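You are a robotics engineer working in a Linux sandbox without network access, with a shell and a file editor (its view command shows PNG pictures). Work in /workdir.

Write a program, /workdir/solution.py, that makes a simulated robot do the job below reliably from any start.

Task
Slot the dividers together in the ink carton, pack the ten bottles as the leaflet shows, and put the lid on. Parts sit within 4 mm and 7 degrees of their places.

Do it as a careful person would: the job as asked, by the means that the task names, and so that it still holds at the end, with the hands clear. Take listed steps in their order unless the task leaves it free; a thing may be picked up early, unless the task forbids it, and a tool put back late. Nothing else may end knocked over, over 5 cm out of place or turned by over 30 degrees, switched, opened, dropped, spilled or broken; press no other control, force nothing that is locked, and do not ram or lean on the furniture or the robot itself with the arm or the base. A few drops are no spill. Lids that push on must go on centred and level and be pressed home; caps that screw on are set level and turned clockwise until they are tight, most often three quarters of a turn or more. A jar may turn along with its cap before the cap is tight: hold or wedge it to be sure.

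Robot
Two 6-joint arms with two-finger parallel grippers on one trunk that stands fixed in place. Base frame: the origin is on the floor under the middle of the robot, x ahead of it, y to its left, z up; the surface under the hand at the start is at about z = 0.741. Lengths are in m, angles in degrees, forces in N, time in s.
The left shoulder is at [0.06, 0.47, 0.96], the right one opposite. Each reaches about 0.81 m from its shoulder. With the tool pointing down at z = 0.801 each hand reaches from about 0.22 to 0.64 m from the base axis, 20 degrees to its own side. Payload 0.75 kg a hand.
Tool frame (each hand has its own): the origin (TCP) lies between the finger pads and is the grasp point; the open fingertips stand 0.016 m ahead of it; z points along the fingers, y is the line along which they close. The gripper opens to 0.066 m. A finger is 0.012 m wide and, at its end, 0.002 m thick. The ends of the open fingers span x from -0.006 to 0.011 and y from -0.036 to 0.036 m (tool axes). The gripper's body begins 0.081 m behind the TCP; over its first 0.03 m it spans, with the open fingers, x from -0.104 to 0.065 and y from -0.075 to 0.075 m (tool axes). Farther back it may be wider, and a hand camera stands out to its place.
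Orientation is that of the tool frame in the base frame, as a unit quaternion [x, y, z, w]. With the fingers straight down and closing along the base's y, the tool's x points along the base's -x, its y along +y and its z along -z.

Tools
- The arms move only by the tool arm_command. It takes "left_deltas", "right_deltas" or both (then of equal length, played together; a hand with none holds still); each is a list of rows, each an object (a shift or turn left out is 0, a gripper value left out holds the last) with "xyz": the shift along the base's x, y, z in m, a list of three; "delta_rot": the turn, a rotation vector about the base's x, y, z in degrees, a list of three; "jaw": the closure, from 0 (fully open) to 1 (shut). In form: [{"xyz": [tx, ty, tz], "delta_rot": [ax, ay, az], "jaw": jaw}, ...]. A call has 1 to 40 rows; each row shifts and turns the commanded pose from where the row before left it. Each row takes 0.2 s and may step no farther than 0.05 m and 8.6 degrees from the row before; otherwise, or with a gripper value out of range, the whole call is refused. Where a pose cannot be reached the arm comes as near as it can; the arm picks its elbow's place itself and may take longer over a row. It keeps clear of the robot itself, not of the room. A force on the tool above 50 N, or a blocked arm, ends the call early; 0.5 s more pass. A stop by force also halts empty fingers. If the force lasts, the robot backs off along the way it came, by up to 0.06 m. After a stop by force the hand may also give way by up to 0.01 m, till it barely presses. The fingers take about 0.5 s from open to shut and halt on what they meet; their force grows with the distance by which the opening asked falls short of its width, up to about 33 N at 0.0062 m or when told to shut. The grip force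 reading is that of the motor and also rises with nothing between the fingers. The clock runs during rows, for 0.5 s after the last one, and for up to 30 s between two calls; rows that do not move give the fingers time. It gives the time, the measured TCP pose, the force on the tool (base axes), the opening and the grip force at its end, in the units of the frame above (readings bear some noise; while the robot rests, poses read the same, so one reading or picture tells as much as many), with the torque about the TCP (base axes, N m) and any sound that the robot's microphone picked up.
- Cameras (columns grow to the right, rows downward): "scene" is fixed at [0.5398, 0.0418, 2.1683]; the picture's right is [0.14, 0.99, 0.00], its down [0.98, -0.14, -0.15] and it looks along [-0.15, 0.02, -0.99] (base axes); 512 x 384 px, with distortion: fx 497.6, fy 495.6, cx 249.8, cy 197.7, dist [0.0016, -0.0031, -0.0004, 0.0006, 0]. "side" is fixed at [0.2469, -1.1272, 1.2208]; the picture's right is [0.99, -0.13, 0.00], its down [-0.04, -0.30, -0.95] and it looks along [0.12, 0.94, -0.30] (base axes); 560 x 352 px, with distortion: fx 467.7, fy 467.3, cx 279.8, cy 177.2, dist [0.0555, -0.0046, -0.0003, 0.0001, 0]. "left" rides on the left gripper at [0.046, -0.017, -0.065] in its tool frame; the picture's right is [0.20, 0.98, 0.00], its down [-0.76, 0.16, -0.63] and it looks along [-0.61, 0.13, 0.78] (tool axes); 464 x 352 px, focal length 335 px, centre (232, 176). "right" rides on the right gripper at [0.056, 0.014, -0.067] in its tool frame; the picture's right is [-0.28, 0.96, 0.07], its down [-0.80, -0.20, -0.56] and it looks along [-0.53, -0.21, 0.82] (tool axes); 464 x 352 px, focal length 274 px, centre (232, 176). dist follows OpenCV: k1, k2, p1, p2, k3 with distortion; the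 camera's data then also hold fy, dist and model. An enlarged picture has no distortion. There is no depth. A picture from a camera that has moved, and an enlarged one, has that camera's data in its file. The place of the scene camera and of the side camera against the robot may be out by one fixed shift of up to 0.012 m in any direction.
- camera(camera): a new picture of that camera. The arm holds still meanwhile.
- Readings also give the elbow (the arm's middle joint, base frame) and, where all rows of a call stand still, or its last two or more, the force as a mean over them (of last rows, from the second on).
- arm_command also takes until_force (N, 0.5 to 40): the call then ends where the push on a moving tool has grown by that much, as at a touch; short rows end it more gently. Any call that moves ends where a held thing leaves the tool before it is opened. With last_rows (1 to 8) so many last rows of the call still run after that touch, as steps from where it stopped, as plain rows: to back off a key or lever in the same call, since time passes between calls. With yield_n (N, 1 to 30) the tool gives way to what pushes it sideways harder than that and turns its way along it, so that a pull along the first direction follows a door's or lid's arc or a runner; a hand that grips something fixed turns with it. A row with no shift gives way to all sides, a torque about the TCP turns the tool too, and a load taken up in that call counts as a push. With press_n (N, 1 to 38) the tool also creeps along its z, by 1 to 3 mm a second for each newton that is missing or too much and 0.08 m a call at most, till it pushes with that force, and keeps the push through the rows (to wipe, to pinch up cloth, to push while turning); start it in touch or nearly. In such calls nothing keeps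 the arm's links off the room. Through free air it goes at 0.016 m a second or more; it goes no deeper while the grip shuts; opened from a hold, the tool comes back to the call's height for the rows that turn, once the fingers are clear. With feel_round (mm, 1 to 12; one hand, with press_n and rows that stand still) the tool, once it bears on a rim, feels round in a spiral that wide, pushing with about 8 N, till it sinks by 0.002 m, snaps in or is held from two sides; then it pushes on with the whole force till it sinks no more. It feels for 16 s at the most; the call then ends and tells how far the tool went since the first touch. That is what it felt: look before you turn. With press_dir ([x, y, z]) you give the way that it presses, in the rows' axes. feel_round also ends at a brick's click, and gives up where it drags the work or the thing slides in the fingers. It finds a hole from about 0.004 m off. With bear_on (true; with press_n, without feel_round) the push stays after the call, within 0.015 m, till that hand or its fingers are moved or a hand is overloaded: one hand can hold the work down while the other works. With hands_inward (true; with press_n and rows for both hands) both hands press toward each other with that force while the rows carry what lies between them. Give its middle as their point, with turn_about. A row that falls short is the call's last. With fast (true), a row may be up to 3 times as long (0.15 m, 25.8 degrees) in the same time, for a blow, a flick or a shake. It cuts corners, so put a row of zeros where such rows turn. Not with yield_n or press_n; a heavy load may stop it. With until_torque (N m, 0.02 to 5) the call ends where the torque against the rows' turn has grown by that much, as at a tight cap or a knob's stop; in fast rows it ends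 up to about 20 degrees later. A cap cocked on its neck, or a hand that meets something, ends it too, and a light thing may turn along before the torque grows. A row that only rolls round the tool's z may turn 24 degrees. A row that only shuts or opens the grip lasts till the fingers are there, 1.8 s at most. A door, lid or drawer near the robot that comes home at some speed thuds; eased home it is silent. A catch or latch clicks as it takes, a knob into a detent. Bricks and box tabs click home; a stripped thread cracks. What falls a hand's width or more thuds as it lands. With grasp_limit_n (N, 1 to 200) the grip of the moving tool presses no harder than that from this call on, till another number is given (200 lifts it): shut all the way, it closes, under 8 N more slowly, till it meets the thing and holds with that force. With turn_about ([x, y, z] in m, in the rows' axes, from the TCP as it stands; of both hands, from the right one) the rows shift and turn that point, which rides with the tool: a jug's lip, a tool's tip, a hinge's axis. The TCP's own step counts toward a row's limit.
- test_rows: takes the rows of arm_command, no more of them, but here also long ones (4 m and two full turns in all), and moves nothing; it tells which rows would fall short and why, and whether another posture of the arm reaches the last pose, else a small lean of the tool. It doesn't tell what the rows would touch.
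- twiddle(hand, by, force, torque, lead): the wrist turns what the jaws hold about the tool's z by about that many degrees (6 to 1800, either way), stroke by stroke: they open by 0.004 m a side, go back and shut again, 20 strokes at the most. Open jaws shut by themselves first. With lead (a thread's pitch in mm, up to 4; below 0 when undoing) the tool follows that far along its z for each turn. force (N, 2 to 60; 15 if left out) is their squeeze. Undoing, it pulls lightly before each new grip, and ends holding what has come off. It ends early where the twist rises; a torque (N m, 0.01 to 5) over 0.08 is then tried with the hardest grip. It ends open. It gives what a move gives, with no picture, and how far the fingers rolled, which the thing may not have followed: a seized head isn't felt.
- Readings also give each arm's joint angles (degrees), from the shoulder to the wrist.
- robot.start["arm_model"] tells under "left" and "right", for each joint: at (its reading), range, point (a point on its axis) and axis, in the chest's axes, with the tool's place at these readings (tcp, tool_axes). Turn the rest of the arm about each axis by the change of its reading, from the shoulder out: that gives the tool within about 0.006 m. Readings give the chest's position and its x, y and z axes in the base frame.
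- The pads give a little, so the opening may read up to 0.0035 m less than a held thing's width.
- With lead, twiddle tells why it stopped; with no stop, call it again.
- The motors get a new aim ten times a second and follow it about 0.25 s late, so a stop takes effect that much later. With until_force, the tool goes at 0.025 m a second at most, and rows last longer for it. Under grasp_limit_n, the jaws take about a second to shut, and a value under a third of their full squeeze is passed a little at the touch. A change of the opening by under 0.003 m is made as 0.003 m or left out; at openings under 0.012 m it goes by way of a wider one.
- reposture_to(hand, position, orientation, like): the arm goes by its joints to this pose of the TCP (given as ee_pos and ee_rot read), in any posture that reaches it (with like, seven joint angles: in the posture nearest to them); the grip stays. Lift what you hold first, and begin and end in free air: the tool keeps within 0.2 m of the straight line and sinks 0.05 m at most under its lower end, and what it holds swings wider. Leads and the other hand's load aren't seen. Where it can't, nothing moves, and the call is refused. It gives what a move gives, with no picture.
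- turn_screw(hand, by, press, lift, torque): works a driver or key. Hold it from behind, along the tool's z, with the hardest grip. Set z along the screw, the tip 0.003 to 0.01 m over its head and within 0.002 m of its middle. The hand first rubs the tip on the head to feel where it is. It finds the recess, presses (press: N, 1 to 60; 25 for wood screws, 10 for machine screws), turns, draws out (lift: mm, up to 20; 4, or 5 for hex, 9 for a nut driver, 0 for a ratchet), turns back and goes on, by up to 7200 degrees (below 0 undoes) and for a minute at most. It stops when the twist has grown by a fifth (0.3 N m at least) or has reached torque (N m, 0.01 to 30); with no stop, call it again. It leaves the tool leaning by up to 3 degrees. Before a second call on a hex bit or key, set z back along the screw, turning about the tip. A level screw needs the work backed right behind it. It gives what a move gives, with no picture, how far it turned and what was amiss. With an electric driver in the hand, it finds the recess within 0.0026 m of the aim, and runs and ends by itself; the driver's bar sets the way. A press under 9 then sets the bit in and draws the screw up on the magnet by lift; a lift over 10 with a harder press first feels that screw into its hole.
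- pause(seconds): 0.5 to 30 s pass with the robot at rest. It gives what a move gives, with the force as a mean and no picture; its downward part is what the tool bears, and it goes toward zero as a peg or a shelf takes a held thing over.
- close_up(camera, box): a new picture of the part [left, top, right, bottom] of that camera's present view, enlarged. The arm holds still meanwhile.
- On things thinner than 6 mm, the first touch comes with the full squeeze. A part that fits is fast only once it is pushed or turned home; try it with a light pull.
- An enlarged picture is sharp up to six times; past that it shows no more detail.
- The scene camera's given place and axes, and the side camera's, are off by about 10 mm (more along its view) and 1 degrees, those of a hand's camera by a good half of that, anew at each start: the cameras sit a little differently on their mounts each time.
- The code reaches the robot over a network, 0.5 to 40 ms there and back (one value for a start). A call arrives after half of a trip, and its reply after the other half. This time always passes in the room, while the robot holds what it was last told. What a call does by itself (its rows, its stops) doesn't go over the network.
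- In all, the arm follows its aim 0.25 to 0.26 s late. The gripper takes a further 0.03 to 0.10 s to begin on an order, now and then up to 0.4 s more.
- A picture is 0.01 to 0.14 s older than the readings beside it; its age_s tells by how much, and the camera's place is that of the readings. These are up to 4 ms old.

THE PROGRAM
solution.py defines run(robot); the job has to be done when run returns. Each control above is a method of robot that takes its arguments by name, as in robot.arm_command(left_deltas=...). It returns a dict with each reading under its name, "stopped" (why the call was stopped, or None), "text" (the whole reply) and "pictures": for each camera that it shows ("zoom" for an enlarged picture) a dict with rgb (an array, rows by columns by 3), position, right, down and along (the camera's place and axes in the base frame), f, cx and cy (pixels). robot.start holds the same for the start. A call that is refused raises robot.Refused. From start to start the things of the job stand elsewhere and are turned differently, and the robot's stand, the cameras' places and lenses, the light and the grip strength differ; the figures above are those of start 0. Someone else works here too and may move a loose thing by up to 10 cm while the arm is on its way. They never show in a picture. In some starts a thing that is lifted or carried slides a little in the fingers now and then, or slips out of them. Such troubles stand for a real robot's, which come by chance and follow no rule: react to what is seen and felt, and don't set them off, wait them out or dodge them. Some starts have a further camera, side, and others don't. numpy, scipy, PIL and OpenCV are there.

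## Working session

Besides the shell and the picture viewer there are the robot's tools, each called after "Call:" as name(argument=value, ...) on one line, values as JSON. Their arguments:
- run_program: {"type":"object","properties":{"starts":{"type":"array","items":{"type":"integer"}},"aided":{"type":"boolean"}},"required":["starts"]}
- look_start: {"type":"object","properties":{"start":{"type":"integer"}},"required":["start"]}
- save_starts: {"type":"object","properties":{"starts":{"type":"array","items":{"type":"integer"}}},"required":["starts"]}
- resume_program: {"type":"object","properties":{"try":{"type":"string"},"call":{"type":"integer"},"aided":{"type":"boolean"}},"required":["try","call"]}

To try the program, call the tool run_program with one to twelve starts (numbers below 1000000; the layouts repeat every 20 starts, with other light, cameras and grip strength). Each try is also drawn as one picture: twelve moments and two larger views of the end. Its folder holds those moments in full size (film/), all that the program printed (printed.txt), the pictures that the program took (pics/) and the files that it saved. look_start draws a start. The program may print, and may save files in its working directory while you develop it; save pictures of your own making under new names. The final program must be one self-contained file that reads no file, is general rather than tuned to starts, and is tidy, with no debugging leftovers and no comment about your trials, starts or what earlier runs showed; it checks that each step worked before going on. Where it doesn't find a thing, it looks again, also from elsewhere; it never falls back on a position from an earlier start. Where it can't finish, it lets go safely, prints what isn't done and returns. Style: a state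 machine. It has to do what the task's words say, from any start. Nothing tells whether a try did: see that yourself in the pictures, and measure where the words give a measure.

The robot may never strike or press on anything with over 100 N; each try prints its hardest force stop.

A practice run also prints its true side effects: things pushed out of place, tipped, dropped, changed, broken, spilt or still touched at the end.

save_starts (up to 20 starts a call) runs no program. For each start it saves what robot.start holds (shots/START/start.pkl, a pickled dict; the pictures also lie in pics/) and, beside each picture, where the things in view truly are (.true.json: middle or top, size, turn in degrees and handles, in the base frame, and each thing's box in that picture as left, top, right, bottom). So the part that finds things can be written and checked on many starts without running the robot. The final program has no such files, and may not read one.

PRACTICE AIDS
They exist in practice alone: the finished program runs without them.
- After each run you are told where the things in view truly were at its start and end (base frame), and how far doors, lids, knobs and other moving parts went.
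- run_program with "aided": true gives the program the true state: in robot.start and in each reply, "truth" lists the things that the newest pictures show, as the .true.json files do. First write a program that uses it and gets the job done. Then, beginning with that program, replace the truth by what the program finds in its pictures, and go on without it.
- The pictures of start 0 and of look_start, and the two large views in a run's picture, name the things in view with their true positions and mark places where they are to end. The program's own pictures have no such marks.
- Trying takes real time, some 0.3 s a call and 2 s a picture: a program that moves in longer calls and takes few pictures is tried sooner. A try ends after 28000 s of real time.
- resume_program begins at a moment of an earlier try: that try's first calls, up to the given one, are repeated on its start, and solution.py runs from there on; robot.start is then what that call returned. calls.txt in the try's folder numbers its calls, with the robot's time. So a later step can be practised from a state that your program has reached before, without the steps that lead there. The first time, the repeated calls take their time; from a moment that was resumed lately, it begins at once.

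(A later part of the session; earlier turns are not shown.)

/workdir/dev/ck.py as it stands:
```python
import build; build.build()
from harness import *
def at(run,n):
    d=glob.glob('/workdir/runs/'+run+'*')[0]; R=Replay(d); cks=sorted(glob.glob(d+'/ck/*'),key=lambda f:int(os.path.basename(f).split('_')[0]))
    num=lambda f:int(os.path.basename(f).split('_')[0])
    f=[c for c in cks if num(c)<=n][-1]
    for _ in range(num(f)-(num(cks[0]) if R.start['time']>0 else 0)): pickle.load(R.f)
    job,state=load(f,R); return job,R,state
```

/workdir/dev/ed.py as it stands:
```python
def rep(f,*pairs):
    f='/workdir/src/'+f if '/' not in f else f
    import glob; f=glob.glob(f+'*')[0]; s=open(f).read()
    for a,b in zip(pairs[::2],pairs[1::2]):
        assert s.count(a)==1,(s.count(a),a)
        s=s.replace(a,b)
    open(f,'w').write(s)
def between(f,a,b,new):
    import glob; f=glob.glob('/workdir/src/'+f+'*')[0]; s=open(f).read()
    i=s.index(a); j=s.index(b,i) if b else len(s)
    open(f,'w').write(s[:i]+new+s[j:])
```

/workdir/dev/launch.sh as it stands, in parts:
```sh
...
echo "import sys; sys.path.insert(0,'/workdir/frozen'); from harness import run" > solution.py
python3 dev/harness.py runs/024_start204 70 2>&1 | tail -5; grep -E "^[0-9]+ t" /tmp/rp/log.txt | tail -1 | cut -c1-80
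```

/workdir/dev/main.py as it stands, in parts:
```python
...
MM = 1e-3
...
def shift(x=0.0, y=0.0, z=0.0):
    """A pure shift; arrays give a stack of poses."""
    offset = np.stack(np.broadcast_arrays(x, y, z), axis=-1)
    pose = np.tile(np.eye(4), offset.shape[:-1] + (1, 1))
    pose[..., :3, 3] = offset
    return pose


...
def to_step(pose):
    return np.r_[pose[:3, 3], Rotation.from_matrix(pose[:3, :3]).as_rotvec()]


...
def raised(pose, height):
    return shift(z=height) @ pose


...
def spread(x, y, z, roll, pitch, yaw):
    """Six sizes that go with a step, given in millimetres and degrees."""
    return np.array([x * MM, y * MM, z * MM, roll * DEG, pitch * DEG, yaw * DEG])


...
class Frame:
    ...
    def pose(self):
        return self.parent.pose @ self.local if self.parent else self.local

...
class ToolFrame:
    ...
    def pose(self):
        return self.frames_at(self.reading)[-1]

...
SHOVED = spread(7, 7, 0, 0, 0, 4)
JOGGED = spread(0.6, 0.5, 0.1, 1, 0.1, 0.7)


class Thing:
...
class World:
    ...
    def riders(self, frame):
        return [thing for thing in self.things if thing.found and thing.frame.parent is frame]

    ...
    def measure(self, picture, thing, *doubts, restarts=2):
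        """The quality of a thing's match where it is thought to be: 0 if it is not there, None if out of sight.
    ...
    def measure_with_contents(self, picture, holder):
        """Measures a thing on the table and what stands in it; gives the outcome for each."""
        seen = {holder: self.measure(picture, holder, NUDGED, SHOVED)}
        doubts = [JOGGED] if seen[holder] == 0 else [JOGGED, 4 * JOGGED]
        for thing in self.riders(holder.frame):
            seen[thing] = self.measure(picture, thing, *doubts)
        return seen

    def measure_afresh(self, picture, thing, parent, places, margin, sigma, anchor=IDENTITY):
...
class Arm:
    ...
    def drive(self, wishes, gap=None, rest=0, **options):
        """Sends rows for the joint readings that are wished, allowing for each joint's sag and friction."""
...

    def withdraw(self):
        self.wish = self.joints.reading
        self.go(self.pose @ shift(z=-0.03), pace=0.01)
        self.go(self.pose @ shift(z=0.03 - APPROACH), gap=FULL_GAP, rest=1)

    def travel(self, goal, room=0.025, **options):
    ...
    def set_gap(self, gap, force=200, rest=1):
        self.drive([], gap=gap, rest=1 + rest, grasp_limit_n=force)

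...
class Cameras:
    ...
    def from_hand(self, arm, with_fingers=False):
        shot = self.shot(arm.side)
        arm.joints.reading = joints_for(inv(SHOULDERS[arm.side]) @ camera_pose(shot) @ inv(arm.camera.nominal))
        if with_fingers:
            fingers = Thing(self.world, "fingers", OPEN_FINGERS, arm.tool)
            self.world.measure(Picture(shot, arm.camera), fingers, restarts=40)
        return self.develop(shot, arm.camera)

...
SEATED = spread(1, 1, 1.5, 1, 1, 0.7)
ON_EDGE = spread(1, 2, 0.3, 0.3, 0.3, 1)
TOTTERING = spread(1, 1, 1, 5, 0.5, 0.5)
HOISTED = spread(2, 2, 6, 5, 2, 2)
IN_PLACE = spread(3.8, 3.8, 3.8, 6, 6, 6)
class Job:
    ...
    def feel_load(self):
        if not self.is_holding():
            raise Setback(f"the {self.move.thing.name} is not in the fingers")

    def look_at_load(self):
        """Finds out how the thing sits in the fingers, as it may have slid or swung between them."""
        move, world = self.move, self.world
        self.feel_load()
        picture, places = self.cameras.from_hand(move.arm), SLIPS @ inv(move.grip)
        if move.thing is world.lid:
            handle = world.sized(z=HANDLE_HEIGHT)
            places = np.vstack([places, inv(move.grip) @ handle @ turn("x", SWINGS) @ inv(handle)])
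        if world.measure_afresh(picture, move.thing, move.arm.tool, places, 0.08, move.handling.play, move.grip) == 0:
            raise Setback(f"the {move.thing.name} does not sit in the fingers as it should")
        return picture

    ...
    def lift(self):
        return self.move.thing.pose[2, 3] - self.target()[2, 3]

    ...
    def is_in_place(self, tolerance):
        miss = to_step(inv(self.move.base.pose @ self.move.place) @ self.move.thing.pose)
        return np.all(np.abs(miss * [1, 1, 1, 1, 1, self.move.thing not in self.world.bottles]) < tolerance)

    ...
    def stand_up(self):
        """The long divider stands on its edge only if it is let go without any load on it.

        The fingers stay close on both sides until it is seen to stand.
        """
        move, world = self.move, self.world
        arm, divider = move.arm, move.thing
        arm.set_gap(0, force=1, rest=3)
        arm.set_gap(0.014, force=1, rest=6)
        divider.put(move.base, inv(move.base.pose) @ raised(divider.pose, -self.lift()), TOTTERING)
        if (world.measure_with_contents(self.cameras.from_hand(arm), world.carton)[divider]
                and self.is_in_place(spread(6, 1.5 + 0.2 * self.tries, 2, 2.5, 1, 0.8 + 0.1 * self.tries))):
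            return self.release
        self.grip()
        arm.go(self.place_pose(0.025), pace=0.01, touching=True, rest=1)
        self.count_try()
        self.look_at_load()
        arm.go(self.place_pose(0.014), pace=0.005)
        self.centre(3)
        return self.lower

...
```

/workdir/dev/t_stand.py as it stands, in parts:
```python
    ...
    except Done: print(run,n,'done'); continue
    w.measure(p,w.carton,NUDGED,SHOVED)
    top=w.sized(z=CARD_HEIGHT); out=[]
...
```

View /workdir/v/m.png

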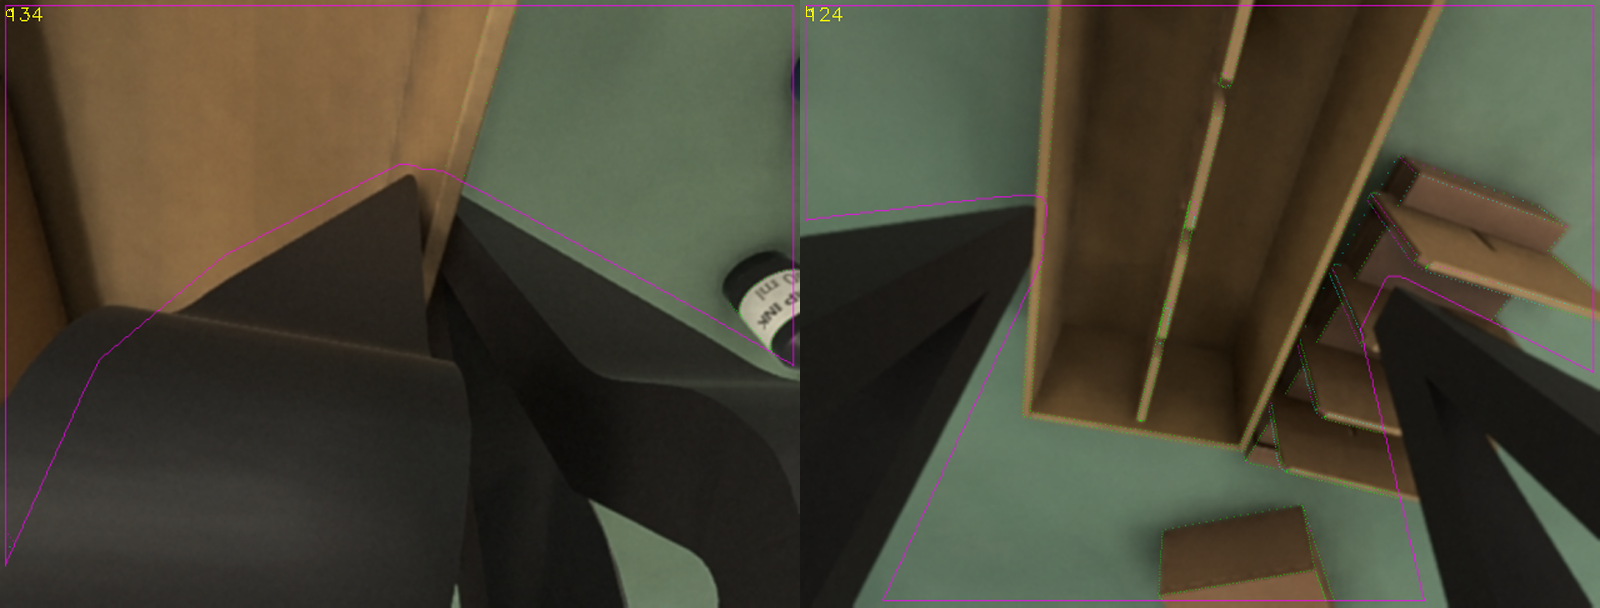

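```bash
cd /workdir && cat src/30_vision*
```

```text
# -------------------------------------------------------------------------------------- vision

RANDOM = np.random.default_rng(0)
HALF_HIDDEN_MATCH, SURE_MATCH = 0.36, 0.58
GOOD_RESEMBLANCE = 0.3

Guess = namedtuple("Guess", "resemblance pose scale")
Match = namedtuple("Match", "pose scale info pull quality count")


class Picture:
    """An undistorted picture, the camera's frame, and which pixels the robot leaves clear."""

    def __init__(self, shot, frame):
        self.frame, self.f = frame, shot["f"]
        self.centre = np.array([shot["cx"], shot["cy"]]) - 0.5
        self.rgb = cv2.GaussianBlur(np.asarray(shot["rgb"], np.float32), (0, 0), 0.6)
        self.clear = np.pad(np.ones(np.subtract(self.rgb.shape[:2], 6), np.uint8), 3)
        self.colours = None

    def project(self, points):
        """Pixels of points that are given in the camera's frame."""
        return self.centre + self.f * points[..., :2] / np.maximum(points[..., 2:], 1e-4)

    def lookup(self, layer, pixels):
        column, row = np.moveaxis(np.rint(pixels).astype(int), -1, 0)
        return layer[row.clip(0, layer.shape[0] - 1), column.clip(0, layer.shape[1] - 1)]

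    def cover(self, points, margin):
        """Marks the convex hull of these points of the base frame as hidden."""
        points = carry(inv(self.frame.pose), points)
        points = (points[points[:, 2] > 2 * MM, None] + margin * radials(6)).reshape(-1, 3)
        if len(points):
            cv2.fillConvexPoly(self.clear, cv2.convexHull(self.project(points).astype(np.int32)), 0)

    def classify(self, table_height):
        """Rates each pixel for each colour of the job, taking the table's own colour as the reference."""
        smooth = np.log(cv2.GaussianBlur(self.rgb, (0, 0), 0.8) + 6)
        spots = np.column_stack(grid(np.arange(0.3, 0.6, 0.01), np.arange(-0.55, 0.6, 0.01), table_height))
        pixels = self.project(carry(inv(self.frame.pose), spots))
        samples = self.lookup(smooth, pixels)[self.lookup(self.clear, pixels) > 0]
        if len(samples) < 50:
            samples = smooth[self.clear > 0][::20]
        greenness = samples[:, 1] - samples[:, 0]
        red, green, blue = np.moveaxis(smooth - np.median(samples[greenness >= np.median(greenness)], axis=0), 2, 0)
        redness, blueness = smooth[..., 0] - smooth[..., 1], smooth[..., 2] - smooth[..., 1]
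        warmth = redness - blueness
        grey = ramp(np.abs(warmth), 0.42, 0.28)
        rating = {
            "red": ramp(redness + 0.5 * np.minimum(blueness, 0), 0.3, 0.5),
            "blue": ramp(blueness, 0.2, 0.35) * ramp(warmth, -0.25, -0.45),
            "black": grey * ramp(red - green, 0.05, 0.13) * ramp(green, 0.3, 0.05),
            "white": grey * ramp(red - green, 0.04, 0.1) * ramp(np.minimum(red, blue + 0.1), 0.1, 0.25),
            "table": (ramp(red - green, 0.13, 0.06) * ramp(np.abs(blue - green), 0.2, 0.1)
                      * ramp(green, -1.2, -0.8))}
        rating["brown"] = (ramp(red - green, 0.15, 0.3) * ramp(warmth, 0.1, 0.25) * (1 - rating["red"])
                           * (1 - rating["white"] * ramp(green, 0.2, 0.4)))
        self.colours = {name: np.where(self.clear, layer, 0.3).astype(np.float32)
                        for name, layer in rating.items()}

    def resemblance(self, shape, poses):
        """How well the colours speak for the shape at each of these poses; 1 at best."""
        poses, total = inv(self.frame.pose) @ poses, 0
        for colour, weight, pairs in shape.probes:
            seen = [self.lookup(self.colours[colour], self.project(carry(poses, points)))
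                    for points in pairs]
            total = total + weight * np.minimum(*seen).mean(axis=-1)
        return total

    def edges_across(self, pixels, normals, signs, reach):
        """The clearest edges within reach along each normal: their offsets and strengths (n, k)."""
        steps = np.arange(-reach - 1, reach + 1.5, 0.5)
        strip = 0
        for aside in (-1.2, 0, 1.2):
            spots = (pixels + aside * normals[:, ::-1] * [1, -1])[:, None] + steps[:, None] * normals[:, None]
            strip = strip + cv2.remap(self.rgb, spots.astype(np.float32), None, cv2.INTER_CUBIC) / 3
        slope = strip[:, 2:] - strip[:, :-2]
        size = norm(slope, axis=2)
        before, here, after = size[:, :-2], size[:, 1:-1], size[:, 2:]
        contrast = here / (strip[:, 2:-2].mean(axis=2) + 40)
        strength = contrast ** 2 / (contrast ** 2 + 0.04 ** 2) * (here > before) * (here >= after)
        strength *= np.where(slope[:, 1:-1] @ [1, -0.4, 0] * signs[:, None] < 0, 0.3, 1)
        strength *= self.lookup(self.clear, spots[:, 2:-2])
        strength *= np.sqrt(here / (cv2.dilate(here, np.ones((1, 13), np.uint8)) + 1e-6))
        offsets = steps[2:-2] + 0.25 * (before - after) / np.minimum(before - 2 * here + after, -1e-6)
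        best = np.argsort(-strength, axis=1)[:, :3 + reach // 5]
        return np.take_along_axis(offsets, best, 1).clip(-99, 99), np.take_along_axis(strength, best, 1)


class Outline:
    """The edge points of a shape that a picture should show, and how they move with the shape."""

    def __init__(self, picture, shape, pose, scale, others):
        camera = picture.frame.pose
        seen = inv(camera) @ pose
        points, tangent, face, other_face, lit, radius = np.split(shape.edges, [3, 6, 9, 12, 13], axis=1)
        to_eye = inv(seen)[:3, 3] / scale - points
        across = np.cross(tangent, to_eye)
        nearness = radius / np.maximum(norm(across, axis=1, keepdims=True), 1e-6)
        points = points + radius * (np.sqrt(np.maximum(1 - nearness ** 2, 0)) * unit(across)
                                    + nearness * np.cross(unit(across), tangent))
        facing = np.maximum(np.sum(face * to_eye, axis=1), np.sum(other_face * to_eye, axis=1))
        spots = carry(seen, scale * points)
        keep = np.flatnonzero((facing > 0) & (np.abs(nearness[:, 0]) < 0.8) & (spots[:, 2] > 0.02)
                              & (norm(across, axis=1) > 0.2 * norm(to_eye, axis=1))
                              & (picture.lookup(picture.clear, picture.project(spots)) > 0))
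        keep = keep[~hidden_by([], shape.drums, inv(seen)[:3, 3] / scale, points[keep], -0.3 * MM)]
        for other_shape, other_pose in others:
            if len(keep):
                back = inv(other_pose)
                keep = keep[~hidden_by(other_shape.boxes, other_shape.drums, (back @ camera)[:3, 3],
                                       carry(back @ pose, scale * points[keep]), 1.2 * MM)]
        points, spots, turned = points[keep], spots[keep], seen[:3, :3]
        self.pixels = picture.project(spots)
        self.per_metre = picture.f / spots[:, 2]
        plane = np.cross(spots, tangent[keep] @ turned.T)
        plane /= np.maximum(norm(plane[:, :2], axis=1, keepdims=True), 1e-12)
        self.normals = plane[:, :2]
        gradient = self.per_metre[:, None] * plane @ turned
        self.jacobian = np.column_stack([gradient, np.cross(scale * points, gradient),
                                         np.sum(points * gradient, axis=1)])
        self.signs = (-np.sign(np.sum(gradient * other_face[keep], axis=1)) * lit[keep, 0]
                      * (np.sum(face * to_eye, axis=1)[keep] > 0))


def closest_edges(offsets, strengths, expected, width):
    """For each outline point, the offset of the edge that suits it best, and how well it does."""
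    suits = strengths * np.exp(-0.5 * ((offsets - expected[:, None]) / width[:, None]) ** 2)
    rows, best = np.arange(len(suits)), suits.argmax(axis=1)
    return offsets[rows, best], suits[rows, best]


def anneal(score, count, first=600, later=150, rounds=9):
    """Maximises score(guesses, width) over vectors of standard normal unknowns, coarse to fine."""
    guesses = np.vstack([np.zeros(count), 1.2 * RANDOM.standard_normal((first, count))])
    for width in 0.5 * 0.65 ** np.arange(rounds):
        elite = guesses[np.argsort(-score(guesses, width))[:12]]
        parents = elite[RANDOM.integers(12, size=(3, later))]
        guesses = np.vstack([elite, parents[0] + 0.5 * (parents[1] - parents[2])
                             + 0.6 * width * RANDOM.standard_normal((later, count))])
    return elite[0]


def match_outline(picture, shape, pose, scale, cov, others):
    """Fits a shape to a picture's edges; cov is the doubt about its pose (as own step) and scale.

    Returns a Match, or None if too little of the shape is in view.
    """
    root, guess = root_of(cov), np.zeros(7)
    for first in (True, False, False):
        step = root @ guess
        outline = Outline(picture, shape, pose @ to_pose(step), scale + step[6], others)
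        count = len(outline.pixels)
        if count < 25:
            return None
        moves = outline.jacobian @ root
        doubt = norm(moves, axis=1)
        noise = np.hypot(0.35, 0.15 * MM * outline.per_metre)
        reach = int(np.clip(3 * np.percentile(doubt, 90), 4, 50)) if first else 5
        offsets, strengths = picture.edges_across(outline.pixels, outline.normals, outline.signs, reach)
        offsets += (moves @ guess)[:, None]
        if first:
            few = slice(None, None, 1 + count // 160)

            def score(guesses, width):
                miss = offsets[few] - (guesses @ moves[few].T)[..., None]
                suits = strengths[few] / (1 + (miss / np.hypot(2 * noise, 0.5 * width * doubt)[few, None]) ** 2)
                return suits.max(axis=2).mean(axis=1) - 0.004 * np.sum(guesses ** 2, axis=1)

            guess = anneal(score, 7, *((600, 150) if reach > 5 else (60, 30, 4)))
        for width in (4, 3, 2, 2):
            found, suits = closest_edges(offsets, strengths, moves @ guess, width * noise)
            weights = suits / noise ** 2 / (2 + count / 30)
            guess = np.linalg.solve(moves.T * weights @ moves + np.eye(7), moves.T @ (weights * found))
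    weighted = outline.jacobian.T * weights
    step = root @ guess
    return Match(pose @ to_pose(step), scale + step[6], weighted @ outline.jacobian,
                 weighted @ (found - moves @ guess), suits.mean(), count)


def likely_poses(picture, shape, table, scale, yaws, count, scale_doubt=0.0):
    """The most promising distinct Guesses at where on the table a shape stands, best first."""
    pitch = 0.006 if len(yaws) == 1 else 0.015
    places = table @ shift(*grid(np.arange(0.12, 0.92, pitch), np.arange(-0.8, 0.85, pitch)))
    colour, _, pairs = shape.probes[0]
    tops = picture.project(carry(inv(picture.frame.pose) @ places, pairs[1, ::3]))
    places = places[np.mean(picture.lookup(picture.colours[colour], tops) > 0.5, axis=1) > 0.1]
    if not len(places):
        return []
    scores = np.array([picture.resemblance(shape, places @ turn("z", yaw) @ stretch(scale)) for yaw in yaws])
    poses, scores = places @ turn("z", yaws[scores.argmax(axis=0)]), scores.max(axis=0)
    sigma, found = np.array([pitch, pitch, 6 * DEG * (len(yaws) > 1), scale_doubt]), []
    while len(found) < count and scores.max() > 0.1:
        seed = poses[scores.argmax()]

        def guess(unknowns):
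            x, y, yaw, growth = (unknowns * sigma).T
            pose = seed @ shift(x, y) @ turn("z", yaw)
            return Guess(picture.resemblance(shape, pose @ stretch(scale + growth)), pose, scale + growth)

        found.append(guess(anneal(lambda unknowns, _: guess(unknowns).resemblance, 4, 300, 100, 7)))
        scores[norm(poses[:, :2, 3] - seed[:2, 3], axis=1) < 4.5 * pitch] = 0
    return sorted(found, key=lambda entry: -entry.resemblance)


def stitch(whole, tiles):
    """One large shot out of enlarged tiles, each brought to the brightness of the whole view."""
    zoom = tiles[0]["f"] / whole["f"]
    rough = cv2.resize(np.asarray(whole["rgb"], np.float32), None, fx=zoom, fy=zoom)
    large = {"rgb": rough.copy(), "f": tiles[0]["f"], "cx": zoom * whole["cx"], "cy": zoom * whole["cy"]}
    for tile in tiles:
        k = large["f"] / tile["f"]
        warp = np.array([[k, 0, large["cx"] - 0.5 - k * (tile["cx"] - 0.5)],
                         [0, k, large["cy"] - 0.5 - k * (tile["cy"] - 0.5)]])
        rgb = np.asarray(tile["rgb"], np.float32)
        inner = np.pad(np.ones(np.subtract(rgb.shape[:2], 4), np.uint8), 2)
        inside = cv2.warpAffine(inner, warp, rough.shape[1::-1], flags=cv2.INTER_NEAREST) > 0
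        pixels = cv2.warpAffine(rgb, warp, rough.shape[1::-1], flags=cv2.INTER_CUBIC)[inside].clip(min=0)
        large["rgb"][inside] = pixels * rough[inside].mean(axis=0) / pixels.mean(axis=0)
    return large
```

```bash
cd /workdir/dev && grep -E "mv (11[1-9]|12[0-4]|13[89]|14[0-3]) " ../runs/031_start419/log.txt | cut -c1-150; cat ../src/60_plan*
```

```text
      mv 111 l [349 50 809.1] off [-0.6 -0.6 -1.7 0 0 0.1] lead [0.2 -0.4 -0.1 -0.6 0.2 0.5] -++--- gap 1.5 F [3.2 -2.5 4.6]
      mv 112 l [349.4 49.7 794.8] off [-0.6 -1.1 -3.3 0 0 0.1] lead [0.2 -0.6 0.1 -0.6 0.3 0.5] -++--- gap 1.5 F [2.1 -2.9 4.1]
      mv 113 l [349.8 49.1 792] off [-0.5 -1.9 -0.6 0.1 -0.1 0.1] lead [0.3 -0.5 0.4 -0.7 -0.2 0.7] -++--- gap 1.5 F [-0.3 -1.2 5.8]
      mv 114 l [349.5 49.3 790.3] off [-0.7 -1.7 -2.3 0 -0.1 0.1] lead [0.3 -0.5 0.1 -0.7 0.3 0.7] -++--- gap 2.7 F [-5.8 7.8 5]
      mv 115 l [349.6 49.2 789.7] off [-0.6 -1.8 -2.9 0.1 -0.1 0.1] lead [0.3 -0.7 0.3 -0.7 0.1 0.7] -++--- gap 13.7 F [3.4 -3.4 3.4]
      mv 117 l [349.2 50.2 789.1] off [-1.1 -0.8 -3.3 0.2 0 0.1] lead [0.3 -0.7 0.1 -0.7 0.1 0.7] -++--- gap 1.5 F [-5.2 8.1 3.4]
      mv 118 l [350.1 50.1 811] off [-0.1 1.1 -5.8 0.3 0.2 0.1] lead [0 -3.3 -0.9 -0.3 0.8 0.2] ---++- gap 1.5 F [-0.2 3.1 -6.8]
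      mv 120 l [350.1 49 799.5] off [-0.2 -1.2 -4.6 0.4 0.1 0.2] lead [0.4 -1 0.5 -0.6 -0.1 0.8] +++--+ gap 1.5 F [2 -2.6 4.6]
      mv 121 l [350.4 49.9 798.6] off [0 0.3 -0.8 0.1 0 -0.4] lead [0.4 -1.6 0.5 -0.7 0.3 0.5] +0+-++ gap 1.5 F [2.6 -5.4 1.2]
      mv 122 l [350.2 51.3 789.2] off [-0.2 1.3 -1.4 0.1 0.1 0.1] lead [0.3 -0.1 0.2 -0.7 0.1 0.5] +++--+ gap 1.5 F [-2.3 0.9 10.4]
      mv 123 l [349.6 52 785.2] off [-0.8 2 -5.4 0.3 0.2 0.1] lead [0.3 -0.6 0.1 -0.7 0.3 0.5] +++--+ gap 2.7 F [-2 1.9 5.5]
      mv 124 l [348.9 53.1 782] off [-1.5 3.1 -8.6 0.7 0.4 0.1] lead [0.3 -0.9 0.1 -0.7 0.2 0.5] +++--+ gap 13.7 F [-4.4 5.5 2.5]
      mv 138 l [349.4 51.1 811.1] off [0 2.9 -5.7 0.6 0.3 -0.3] lead [0 -3.2 -1 -0.5 0.8 0] ---++- gap 1.9 F [-1.5 3.2 -6.3]
      mv 140 l [349.4 52.7 790.1] off [0.1 -0.9 -3.1 0.5 0.2 0] lead [0.4 -0.9 0.7 -0.7 -0.3 0.7] +++--+ gap 1.9 F [1.5 -3.5 3.9]
      mv 141 l [348.2 54.8 778.2] off [-1.2 2.2 -1.5 0.2 0.2 0] lead [0.4 0 0.2 -0.6 -0.2 0.6] +++--+ gap 1.9 F [-3.2 3.1 10.5]
      mv 142 l [347.4 56.1 773.1] off [-2 3.4 -6.6 0.7 0.4 -0.1] lead [0.3 -0.6 0.2 -0.6 -0.1 0.5] +++--+ gap 2.7 F [-2.3 2.7 6.3]
      mv 143 l [347.2 56.4 771.6] off [-2.2 3.7 -8.1 0.7 0.5 0] lead [0.3 -0.8 0.2 -0.6 0 0.6] +++--+ gap 13.7 F [-0.1 0.7 3.6]


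# ------------------------------------------------------------------------------------ planning

CARRYING_HEIGHT = 0.106
HALF_TURNS = turn("z", np.array([0, np.pi]))
ANY_TURN = turn("z", np.arange(0, 360, 10) * DEG)

BETWEEN_PADS = spread(4, 0.1, 5, 0.3, 8, 0.25)
DANGLING = spread(4, 0.5, 5, 5, 6, 2)

Handling = namedtuple("Handling", "grips costs symmetries width opening force play")
Move = namedtuple("Move", "cost arm thing handling grip symmetry base place seat")


def pinch(places, tilts):
    """Tool poses with the middle of the pads at these places, leaning by so many degrees in the pads' plane."""
    return places @ turn("y", -tilts * DEG) @ POINTING_DOWN @ shift(-2.7 * MM, 0, -8 * MM)


def cheapest(moves):
    return min(filter(None, moves), key=lambda move: move.cost, default=None)


class Planner:
    """Chooses the arm, the grip and the place for each move.

    With a variety above zero it also takes grips that are not the cheapest.
    """

    def __init__(self, world, arms):
        self.world, self.arms = world, arms
        self.variety = 0

    def handlings(self, thing, packing):
        """The ways to hold a thing."""
        world, sized = self.world, self.world.sized
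        tilts = np.arange(-40, 41, 10)
        if thing in world.bottles:
            low, best, high = (45, 55, 115) if thing.is_lying else (-20, 10, 35 if packing else 60)
            tilts = np.arange(low, high + 1, 5)
            yield Handling(pinch(sized(z=BOTTLE_HEIGHT - 9.5), tilts), ((tilts - best) / 20) ** 2,
                           HALF_TURNS if thing.is_lying else ANY_TURN, 2 * CAP_RADIUS * MM, 0.036, 200, BETWEEN_PADS)
            if thing.is_lying and not packing:
                heights, tilts = grid((40, 28, 16), np.arange(45, 140, 10))
                yield Handling(pinch(sized(z=heights), tilts), 1 + ((tilts - 65) / 30) ** 2 + ((heights - 40) / 15) ** 2,
                               HALF_TURNS, 2 * BODY_RADIUS * MM, 0.052, 200, BETWEEN_PADS)
        elif thing is world.carton:
            side, along, tilts = grid(np.arange(4), (0, -30, 30, -60, 60), np.arange(-50, 51, 10))
            on_end = side % 2
            places = turn("z", side * np.pi / 2) @ sized(
                along / (1 + 1.4 * on_end), (np.where(on_end, *CARTON_SIZE[:2]) - WALL) / 2, CARTON_SIZE[2] - 13)
            yield Handling(pinch(places, tilts), (tilts / 35) ** 2 + (along / 20) ** 2 + 1.5 * on_end,
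                           HALF_TURNS, WALL * MM, 0.02, 15, DANGLING)
        elif thing is world.lid:
            rolls, tilts = grid(tilts, tilts)
            yield Handling(pinch(sized(z=HANDLE_HEIGHT) @ turn("x", rolls * DEG), tilts),
                           (tilts / 20) ** 2 + (rolls / 12) ** 2, HALF_TURNS, 2 * HANDLE_RADIUS * MM, 0.03, 200, DANGLING)
        else:
            offset, opening = (0, 0.028) if thing is world.long_divider else (-20, 0.016)
            yield Handling(pinch(sized(offset, 0, CARD_HEIGHT - 12), tilts), (tilts / 20) ** 2,
                           HALF_TURNS, CARD_THICKNESS * MM, opening, 200, BETWEEN_PADS)

    def stance(self, thing):
        """The pose of a thing, with a divider that leans in its slot taken as upright."""
        return raised(on_ground(thing.pose), thing.pose[2, 3]) if thing in self.world.dividers else thing.pose

    def awkwardness(self, arm, tools, gap, solids, lift=CARRYING_HEIGHT):
        """The cost of taking a thing up, or putting it down, at each of these tool poses."""
        roll = np.nan_to_num(arm.joints.reading_for(tools)[..., [3, 5]])
        cost = (arm.strain(tools) + arm.strain(tools @ shift(z=-APPROACH))
                + arm.strain(raised(tools, lift)) + np.sum((roll / [0.8, 2.2]) ** 2, axis=-1))
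        possible = np.isfinite(cost)
        if possible.any():
            way = tools[possible][:, None] @ shift(z=-np.array([0, 0.02, APPROACH]))
            clearance = arm.clearance(way, gap, solids).min(axis=1)
            cost[possible] += np.where(clearance > 1.5 * MM, 4 * ramp(clearance, 9 * MM, 1.5 * MM) ** 2, np.inf)
        return cost

    def best_move(self, thing, base, places, extra=0.0, surcharge=None):
        """The cheapest Move of a thing to one of the places on a base frame, or None.

        Further costs may be given: extra for each place, and surcharge as a function of the Move.
        """
        packing = base is self.world.carton.frame
        solids, best, bar = self.world.solids(thing), None, np.inf
        for arm, handling in itertools.product(self.arms, self.handlings(thing, packing)):
            taking = self.awkwardness(arm, self.stance(thing) @ handling.symmetries @ handling.grips[:, None],
                                      handling.opening, solids)
            taking += (handling.costs + self.variety * RANDOM.random(len(taking)))[:, None]
            taking += self.variety * (RANDOM.random() + RANDOM.random(len(handling.symmetries)))
            for k in np.argsort(taking.min(axis=1)):
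                if taking[k].min() + np.min(extra) >= bar:
                    break
                ends = places[:, None] @ handling.symmetries
                costs = (taking[k].min() + np.reshape(extra, (-1, 1))
                         + self.awkwardness(arm, base.pose @ ends @ handling.grips[k], handling.opening, solids))
                choice = np.unravel_index(costs.argmin(), costs.shape)
                move = Move(costs[choice], arm, thing, handling, handling.grips[k],
                            handling.symmetries[taking[k].argmin()], base, ends[choice],
                            places[choice[0]] if packing else None)
                if surcharge and move.cost < bar:
                    move = move._replace(cost=move.cost + surcharge(move))
                if move.cost < bar:
                    best, bar = move, move.cost
        return best

    def steadying(self, move):
        """The cost, and the grip on the long divider, for the other hand to keep it up during a move."""
        helper, divider = move.arm.partner, self.world.long_divider
        along, tilts, flips = grid((-85, -75, -45, 45, 75, 85), np.arange(-50, 51, 5), (0, np.pi))
        grips = pinch(self.world.sized(along, 0, CARD_HEIGHT - 6) @ turn("z", flips), tilts)
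        tools = divider.pose @ grips
        costs = self.awkwardness(helper, tools, 0.028, self.world.solids(divider), lift=0) + (tilts / 50) ** 2
        end = move.base.pose @ move.place @ move.grip
        worker = [move.arm.balls(move.arm.joints.reading_for(pose)) for pose in
                  [end @ shift(z=-APPROACH), *raised(end, np.linspace(0, CARRYING_HEIGHT, 4))]]
        for k in np.flatnonzero(np.isfinite(costs)):
            apart = min(gap_between(helper.balls(helper.joints.reading_for(tools[k])), balls) for balls in worker)
            costs[k] += 6 * ramp(apart, 0.06, 0.015) ** 2 if apart > 0.015 else np.inf
        return costs.min(), grips[costs.argmin()]

    def rack_pull(self):
        """The shift that takes the rack far enough from the robot's body for a hand to get at all dividers."""
        rack = self.world.rack
        arm, away = self.nearest_arm(rack), rack.pose[:3, 1] * np.sign(rack.pose[0, 1])
        handling = next(self.handlings(self.world.short_dividers[0], True))
        places = [self.stance(divider) @ handling.symmetries for divider in self.world.riders(rack.frame)]
        for length in (0, 0.02, 0.033):
            tools = [shift(*(length - 0.008) * away) @ place @ handling.grips[:, None] for place in places]
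            if all(self.awkwardness(arm, choices, handling.opening, []).min() < 4 for choices in tools):
                break
        return length * away

    def effort(self, arm, places, tilts):
        """The cost of working above places with the best of these outward tilts."""
        above = shift(places[..., 0, 3], places[..., 1, 3], self.world.table.pose[2, 3] + 0.18)
        above = above @ turn("z", arm.bearing(places))
        return np.min([arm.strain(pinch(above, tilt)) + (tilt / 25) ** 2 for tilt in tilts], axis=0)

    def nearest_arm(self, thing):
        return min(self.arms, key=lambda arm: norm((thing.pose - SHOULDERS[arm.side])[:2, 3]))

    def crowding(self, shape, places, solids):
        """How near the solids come to a shape that is put at each of these places on the table."""
        distances = np.full(len(places), 0.2)
        for other, pose in solids:
            near = norm(places[:, :2, 3] - pose[:2, 3], axis=1) < shape.extent + other.extent + 0.06
            points = carry(inv(places[near] @ stretch(self.world.scale)) @ pose, skin_of(other)[::2])
            points[..., 2] = 1 * MM
            distances[near] = np.minimum(distances[near], distance_to(shape, points).min(axis=1))
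        return distances

    def work_place(self):
        """Where on the table the carton is best packed, and the bottles that are in the way there.

        Both hands have the most room in a carton that points about 30 degrees past the helping arm's shoulder.
        """
        world = self.world
        x, y, yaw = grid(np.arange(0.25, 0.48, 0.02), np.arange(-0.16, 0.17, 0.02), np.arange(0, 180, 15) * DEG)
        places = np.vstack([[world.carton.frame.local], shift(x, y) @ turn("z", yaw)])
        slots = places[:, None] @ world.sized(SLOTS[:2])
        cells = places[:, None] @ world.sized(*grid((-2 * CELL_PITCH, 2 * CELL_PITCH), (-22, 22)))
        cost = (2 * self.effort(self.nearest_arm(world.rack), slots, [0]).max(axis=1)
                + self.effort(self.nearest_arm(world.lid), places, [0]))
        helper = self.nearest_arm(world.rack).partner
        cost += 50 * (np.abs(np.sin(yaw_of(places) - helper.bearing(places))) - 0.5) ** 2
        for arm in self.arms:
            share = np.mean([self.nearest_arm(bottle) is arm for bottle in world.bottles])
            cost += (0.3 + 2 * share) * self.effort(arm, cells, range(0, 31, 5)).clip(max=20).mean(axis=1)
        margin = world.inside_table(carry(places, border(*CARTON_SIZE[:2], 300) * MM * world.scale)).min(axis=1)
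        cost += np.where(margin > 8 * MM, 2 * ramp(margin, 0.035, 0.008) ** 2, np.inf)
        cost[0] -= 1.5
        places, cost = places[np.isfinite(cost)], cost[np.isfinite(cost)]
        if not len(places):
            raise Setback("there is no place on the table where both hands reach the carton")
        room = self.crowding(CARTON, places, world.solids(world.carton, *world.bottles))
        bottles = [bottle for bottle in world.bottles if bottle.found]
        in_the_way = np.array([self.crowding(CARTON, places, [(bottle.shape, bottle.pose)]) < 0.012
                               for bottle in bottles])
        cost += np.where(room > 0.012, ramp(room, 0.04, 0.012), 100) + 0.8 * in_the_way.sum(axis=0)
        return places[cost.argmin()], list(itertools.compress(bottles, in_the_way[:, cost.argmin()]))

    def move_aside(self, thing, goals=None, reserved=None):
        """A Move of a thing to a free spot on the table, from which one grip can take it on to a goal.

        A bottle that lies is set upright, or failing that is laid down with its cap toward the robot.
        """
        world = self.world
        yaws = [0] if thing in world.bottles and not thing.is_lying else np.arange(0, 180, 30) * DEG
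        x, y, yaw = grid(np.arange(0.22, 0.66, 0.025), np.arange(-0.6, 0.62, 0.025), yaws)
        places = shift(x, y) @ turn("z", yaw)
        solids = world.solids(thing) + ([] if reserved is None else [(CARTON, reserved)])
        room = self.crowding(thing.shape, places, solids)
        margin = world.inside_table(carry(places, skin_of(thing.shape))).min(axis=1)
        way = norm(places[:, :2, 3] - thing.pose[:2, 3], axis=1)
        cost = np.min([self.effort(arm, places, [tilt]) + (0 if goals is None else self.effort(arm, goals, [tilt]).min())
                       for arm in self.arms for tilt in range(0, 31, 5)], axis=0)
        cost = 2 * cost + np.where((room > 0.018) & (margin > 0.02) & (way > 0.03), 2 * ramp(room, 0.06, 0.018) + way, np.inf)
        choices = [(places, cost)]
        if thing.is_lying:
            choices.append((places @ turn("z", 105 * DEG) @ inv(world.bottle_side),
                            np.where(np.minimum(room, margin) > 0.06, cost + 4 * np.abs(yaw - 75 * DEG), np.inf)))
        for places, cost in choices:
            order = np.argsort(cost)[:np.isfinite(cost).sum()]
            for first in range(0, min(len(order), 100 * len(yaws) + 200), 30):
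                some = order[first:first + 30]
                move = self.best_move(thing, world.table, places[some], cost[some])
                if move:
                    return move
        return None

    def detour(self, things, goals):
        """A Move after which one of these things is easier to get at: of the thing, or of a bottle beside it."""
        world = self.world
        move = cheapest(self.move_aside(thing, goals) for thing in things if thing not in world.dividers)
        neighbours = [(min(self.crowding(bottle.shape, bottle.pose[None], [(thing.shape, thing.pose)])[0]
                           for thing in things), bottle)
                      for bottle in world.riders(world.table) if bottle in world.bottles and bottle not in things]
        for distance, bottle in sorted(neighbours, key=lambda entry: entry[0]):
            if not move and distance < 0.08:
                move = self.move_aside(bottle, reserved=on_ground(things[0].pose))
        return move
```

```bash
cd /workdir/dev && export OMP_NUM_THREADS=1 && python3 - <<'E'
from ed import *
rep('50','''    def withdraw(self):
        self.wish = self.joints.reading
        self.go(self.pose @ shift(z=-0.03), pace=0.01)
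        self.go(self.pose @ shift(z=0.03 - APPROACH), gap=FULL_GAP, rest=1)
''','''    def relax(self):
        """Leaves the shoulder to its friction, so that the hand does not sink when it lets go."""
        self.heading = self.heading * [1, 0, 1, 1, 1, 1]
        self.drive([self.wish], rest=1)

    def withdraw(self):
        """Backs away along the fingers, and opens them wide once they are clear."""
        self.wish, start = self.joints.reading, self.pose
        self.go(start @ shift(z=-0.05), pace=0.01)
        self.go(start @ shift(z=-APPROACH), gap=FULL_GAP, rest=2)
''')
rep('40','''        doubts = [JOGGED] if seen[holder] == 0 else [JOGGED, 4 * JOGGED]
        for thing in self.riders(holder.frame):
            seen[thing] = self.measure(picture, thing, *doubts)
''','''        for thing in self.riders(holder.frame):
            doubt = JOGGED_UPRIGHT if thing is self.long_divider and holder is self.carton else JOGGED
            seen[thing] = self.measure(picture, thing, *([doubt] if seen[holder] == 0 else [doubt, 4 * doubt]))
''','''JOGGED = spread(0.6, 0.5, 0.1, 1, 0.1, 0.7)
''','''JOGGED = spread(0.6, 0.5, 0.1, 1, 0.1, 0.7)
JOGGED_UPRIGHT = spread(0.6, 0.7, 0.1, 0.02, 0.05, 0.7)
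''')
rep('70','''ON_EDGE = spread(1, 2, 0.3, 0.3, 0.3, 1)
TOTTERING = spread(1, 1, 1, 5, 0.5, 0.5)
''','''ON_EDGE = spread(1, 2, 0.3, 0.1, 0.2, 1)
''','''        arm.set_gap(0, force=1, rest=3)
''','''        arm.relax()
        arm.set_gap(0, force=1, rest=3)
''','''        divider.put(move.base, inv(move.base.pose) @ raised(divider.pose, -self.lift()), TOTTERING)
''','''        divider.put(move.base, move.place, ON_EDGE)
''','''        """Finds out how the thing sits in the fingers, as it may have slid or swung between them."""
        move, world = self.move, self.world
        self.feel_load()
''','''        """Finds out how the thing sits in the fingers, as it may have slid or swung between them.

        Of the carton, the hand that holds it sees too little for that.
        """
        move, world = self.move, self.world
        self.feel_load()
        if move.thing is world.carton:
            return None
''')
E
python3 - <<'E'
import re
s=open('t_stand.py').read()
a=s.index("    w.measure(p,w.carton,NUDGED"); b=s.index("    tr=[]")
s=s[:a]+'''    d.put(m.base,m.place,ON_EDGE); q=w.measure_with_contents(p,w.carton)[d]
    out=['q %.2f'%(q or 0),str(to_step(inv(m.base.pose@m.place)@d.pose)/U)]
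'''+s[b:]
open('t_stand.py','w').write(s)
E
python3 t_stand.py | grep -v done
```

```text
023_start205 99 q 0.62 | [ 0.2  0.4 -0.0 -0.0  0.0  0.1] [1, 1, 0]
023_start205 105 q 0.65 | [ 0.1 -1.8 -0.0  0.1  0.0  0.0] [0, 0, 0]
023_start206 86 q 0.00 | [ 0.0  0.0  0.0  0.0 -0.0  0.0] [0, 0, 0]
023_start206 92 q 0.73 | [ 0.2 -0.5  0.1 -0.0  0.0 -0.1] [0, 0, 0]
023_start210 136 q 0.75 | [ 0.0 -1.6  0.1 -0.0 -0.0 -0.4] [0, 0, 0]
023_start213 118 q 0.80 | [ 0.0  0.3  0.1 -0.0 -0.0  0.0] [0, 0, 0]
030_start300 94 q 0.80 | [-0.0  0.2 -0.1  0.0  0.1  0.6] [1, 0, 1]
030_start301 117 q 0.73 | [ 0.0 -0.3  0.1 -0.0  0.0 -0.3] [0, 0, 0]
030_start302 167 q 0.81 | [ 0.1 -0.1 -0.0  0.0  0.1 -0.0] [0, 0, 0]
030_start303 94 q 0.74 | [-0.2  1.9  0.0 -0.0 -0.0 -0.2] [1, 1, 1]
030_start305 95 q 0.71 | [ 0.3  0.9 -0.0  0.0  0.1 -0.1] [0, 0, 0]
030_start305 106 q 0.72 | [ 0.4  3.2  0.0 -0.0  0.1  0.5] [1, 1, 1]
030_start305 117 q 0.65 | [ 0.4 -0.4  0.0 -0.0  0.1  0.3] [0, 0, 0]
030_start305 128 q 0.76 | [-0.4  1.6  0.0 -0.0  0.0  0.3] [0, 0, 0]
030_start308 117 q 0.74 | [-0.1  0.3  0.0 -0.0  0.0 -0.2] [0, 0, 0]
030_start311 146 q 0.72 | [-0.0  1.3 -0.0 -0.0  0.0  0.3] [0, 0, 0]
030_start314 112 q 0.66 | [ 0.1 -0.2  0.1 -0.0  0.0  0.2] [1, 1, 1]
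030_start315 117 q 0.78 | [ 0.0  0.1  0.0 -0.0  0.0  0.2] [0, 0, 0]
030_start315 167 q 0.00 | [-0.0  0.0  0.0 -0.0  0.0 -0.0] [0, 0, 0]
030_start315 178 q 0.77 | [-0.1 -0.2  0.0 -0.0  0.0  0.0] [0, 0, 0]
030_start316 115 q 0.84 | [ 0.2 -0.7 -0.1  0.0  0.1  0.0] [1, 1, 1]
030_start317 113 q 0.73 | [-0.2  0.1  0.1  0.0 -0.1 -0.1] [1, 1, 1]
031_start418 187 q 0.82 | [-0.7 -0.4 -0.0  0.0  0.0 -0.2] [1, 1, 1]
031_start419 113 q 0.66 | [ 0.4 -0.9  0.1  0.0 -0.1  0.4] [0, 2, 2]
031_start419 122 q 0.70 | [-0.5  1.1 -0.0 -0.0  0.1 -0.5] [1, 1, 1]
031_start419 133 q 0.66 | [-0.9 -0.5 -0.0  0.0 -0.0  0.1] [0, 1, 1]
031_start419 141 q 0.67 | [-1.1 -1.7  0.0  0.1 -0.1 -0.0] [1, 1, 90]
```

```bash
cd /workdir/dev && export OMP_NUM_THREADS=1 && python3 - <<'E'
from ed import *
rep('70','''        if (world.measure_with_contents(self.cameras.from_hand(arm), world.carton)[divider]
                and self.is_in_place(spread(6, 1.5 + 0.2 * self.tries, 2, 2.5, 1, 0.8 + 0.1 * self.tries))):
            return self.release
''','''        seen = world.measure_with_contents(self.cameras.from_hand(arm), world.carton)[divider]
        stands_free = seen and abs((inv(arm.pose) @ divider.pose @ move.grip)[1, 3]) < 2.2 * MM
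        if stands_free and self.is_in_place(spread(6, 1.5 + 0.2 * self.tries, 2, 2.5, 1, 0.8 + 0.1 * self.tries)):
            return self.release
''')
s=open('t_stand.py').read()
s=s.replace("@d.pose)/U)]","@d.pose)/U),'%.1f'%((inv(arm.pose)@d.pose@m.grip)[1,3]*1000)]")
open('t_stand.py','w').write(s)
E
python3 t_stand.py | grep -v done | awk '{print $1,$2,$4,$(NF-3)}' | tr '\n' ';'; sed -i 's/024_start204/031_start418/' launch.sh; cat launch.sh; ./launch.sh
```

```text
023_start205 99 0.62 1.0;023_start205 105 0.65 -0.3;023_start206 86 0.00 -1.0;023_start206 92 0.73 0.2;023_start210 136 0.75 -0.2;023_start213 118 0.80 0.7;030_start300 94 0.80 0.6;030_start301 117 0.73 0.2;030_start302 167 0.81 -0.1;030_start303 94 0.74 0.0;030_start305 95 0.71 -1.3;030_start305 106 0.72 0.9;030_start305 117 0.65 -3.9;030_start305 128 0.76 -0.0;030_start308 117 0.74 -0.1;030_start311 146 0.72 0.2;030_start314 112 0.66 0.9;030_start315 117 0.78 -0.0;030_start315 167 0.00 -0.7;030_start315 178 0.77 -0.0;030_start316 115 0.84 -0.7;030_start317 113 0.73 -0.3;031_start418 187 0.82 -1.4;031_start419 113 0.66 -0.3;031_start419 122 0.70 1.4;031_start419 133 0.66 0.2;031_start419 141 0.67 -1.1;#!/bin/bash
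cd /workdir && python3 dev/build.py && mkdir -p frozen && rm -f frozen/*.py && cp dev/main.py dev/harness.py dev/dbg.py frozen/ && { [ -f dev/hooks.py ] && cp dev/hooks.py frozen/; true; }
sed -i "s#/workdir/dev#/workdir/frozen#g" frozen/*.py
echo "import sys; sys.path.insert(0,'/workdir/frozen'); from harness import run" > solution.py
python3 dev/harness.py runs/031_start418 70 2>&1 | tail -5; grep -E "^[0-9]+ t" /tmp/rp/log.txt | tail -1 | cut -c1-80
2203 lines
70 t166 GRASP>take_up 
```

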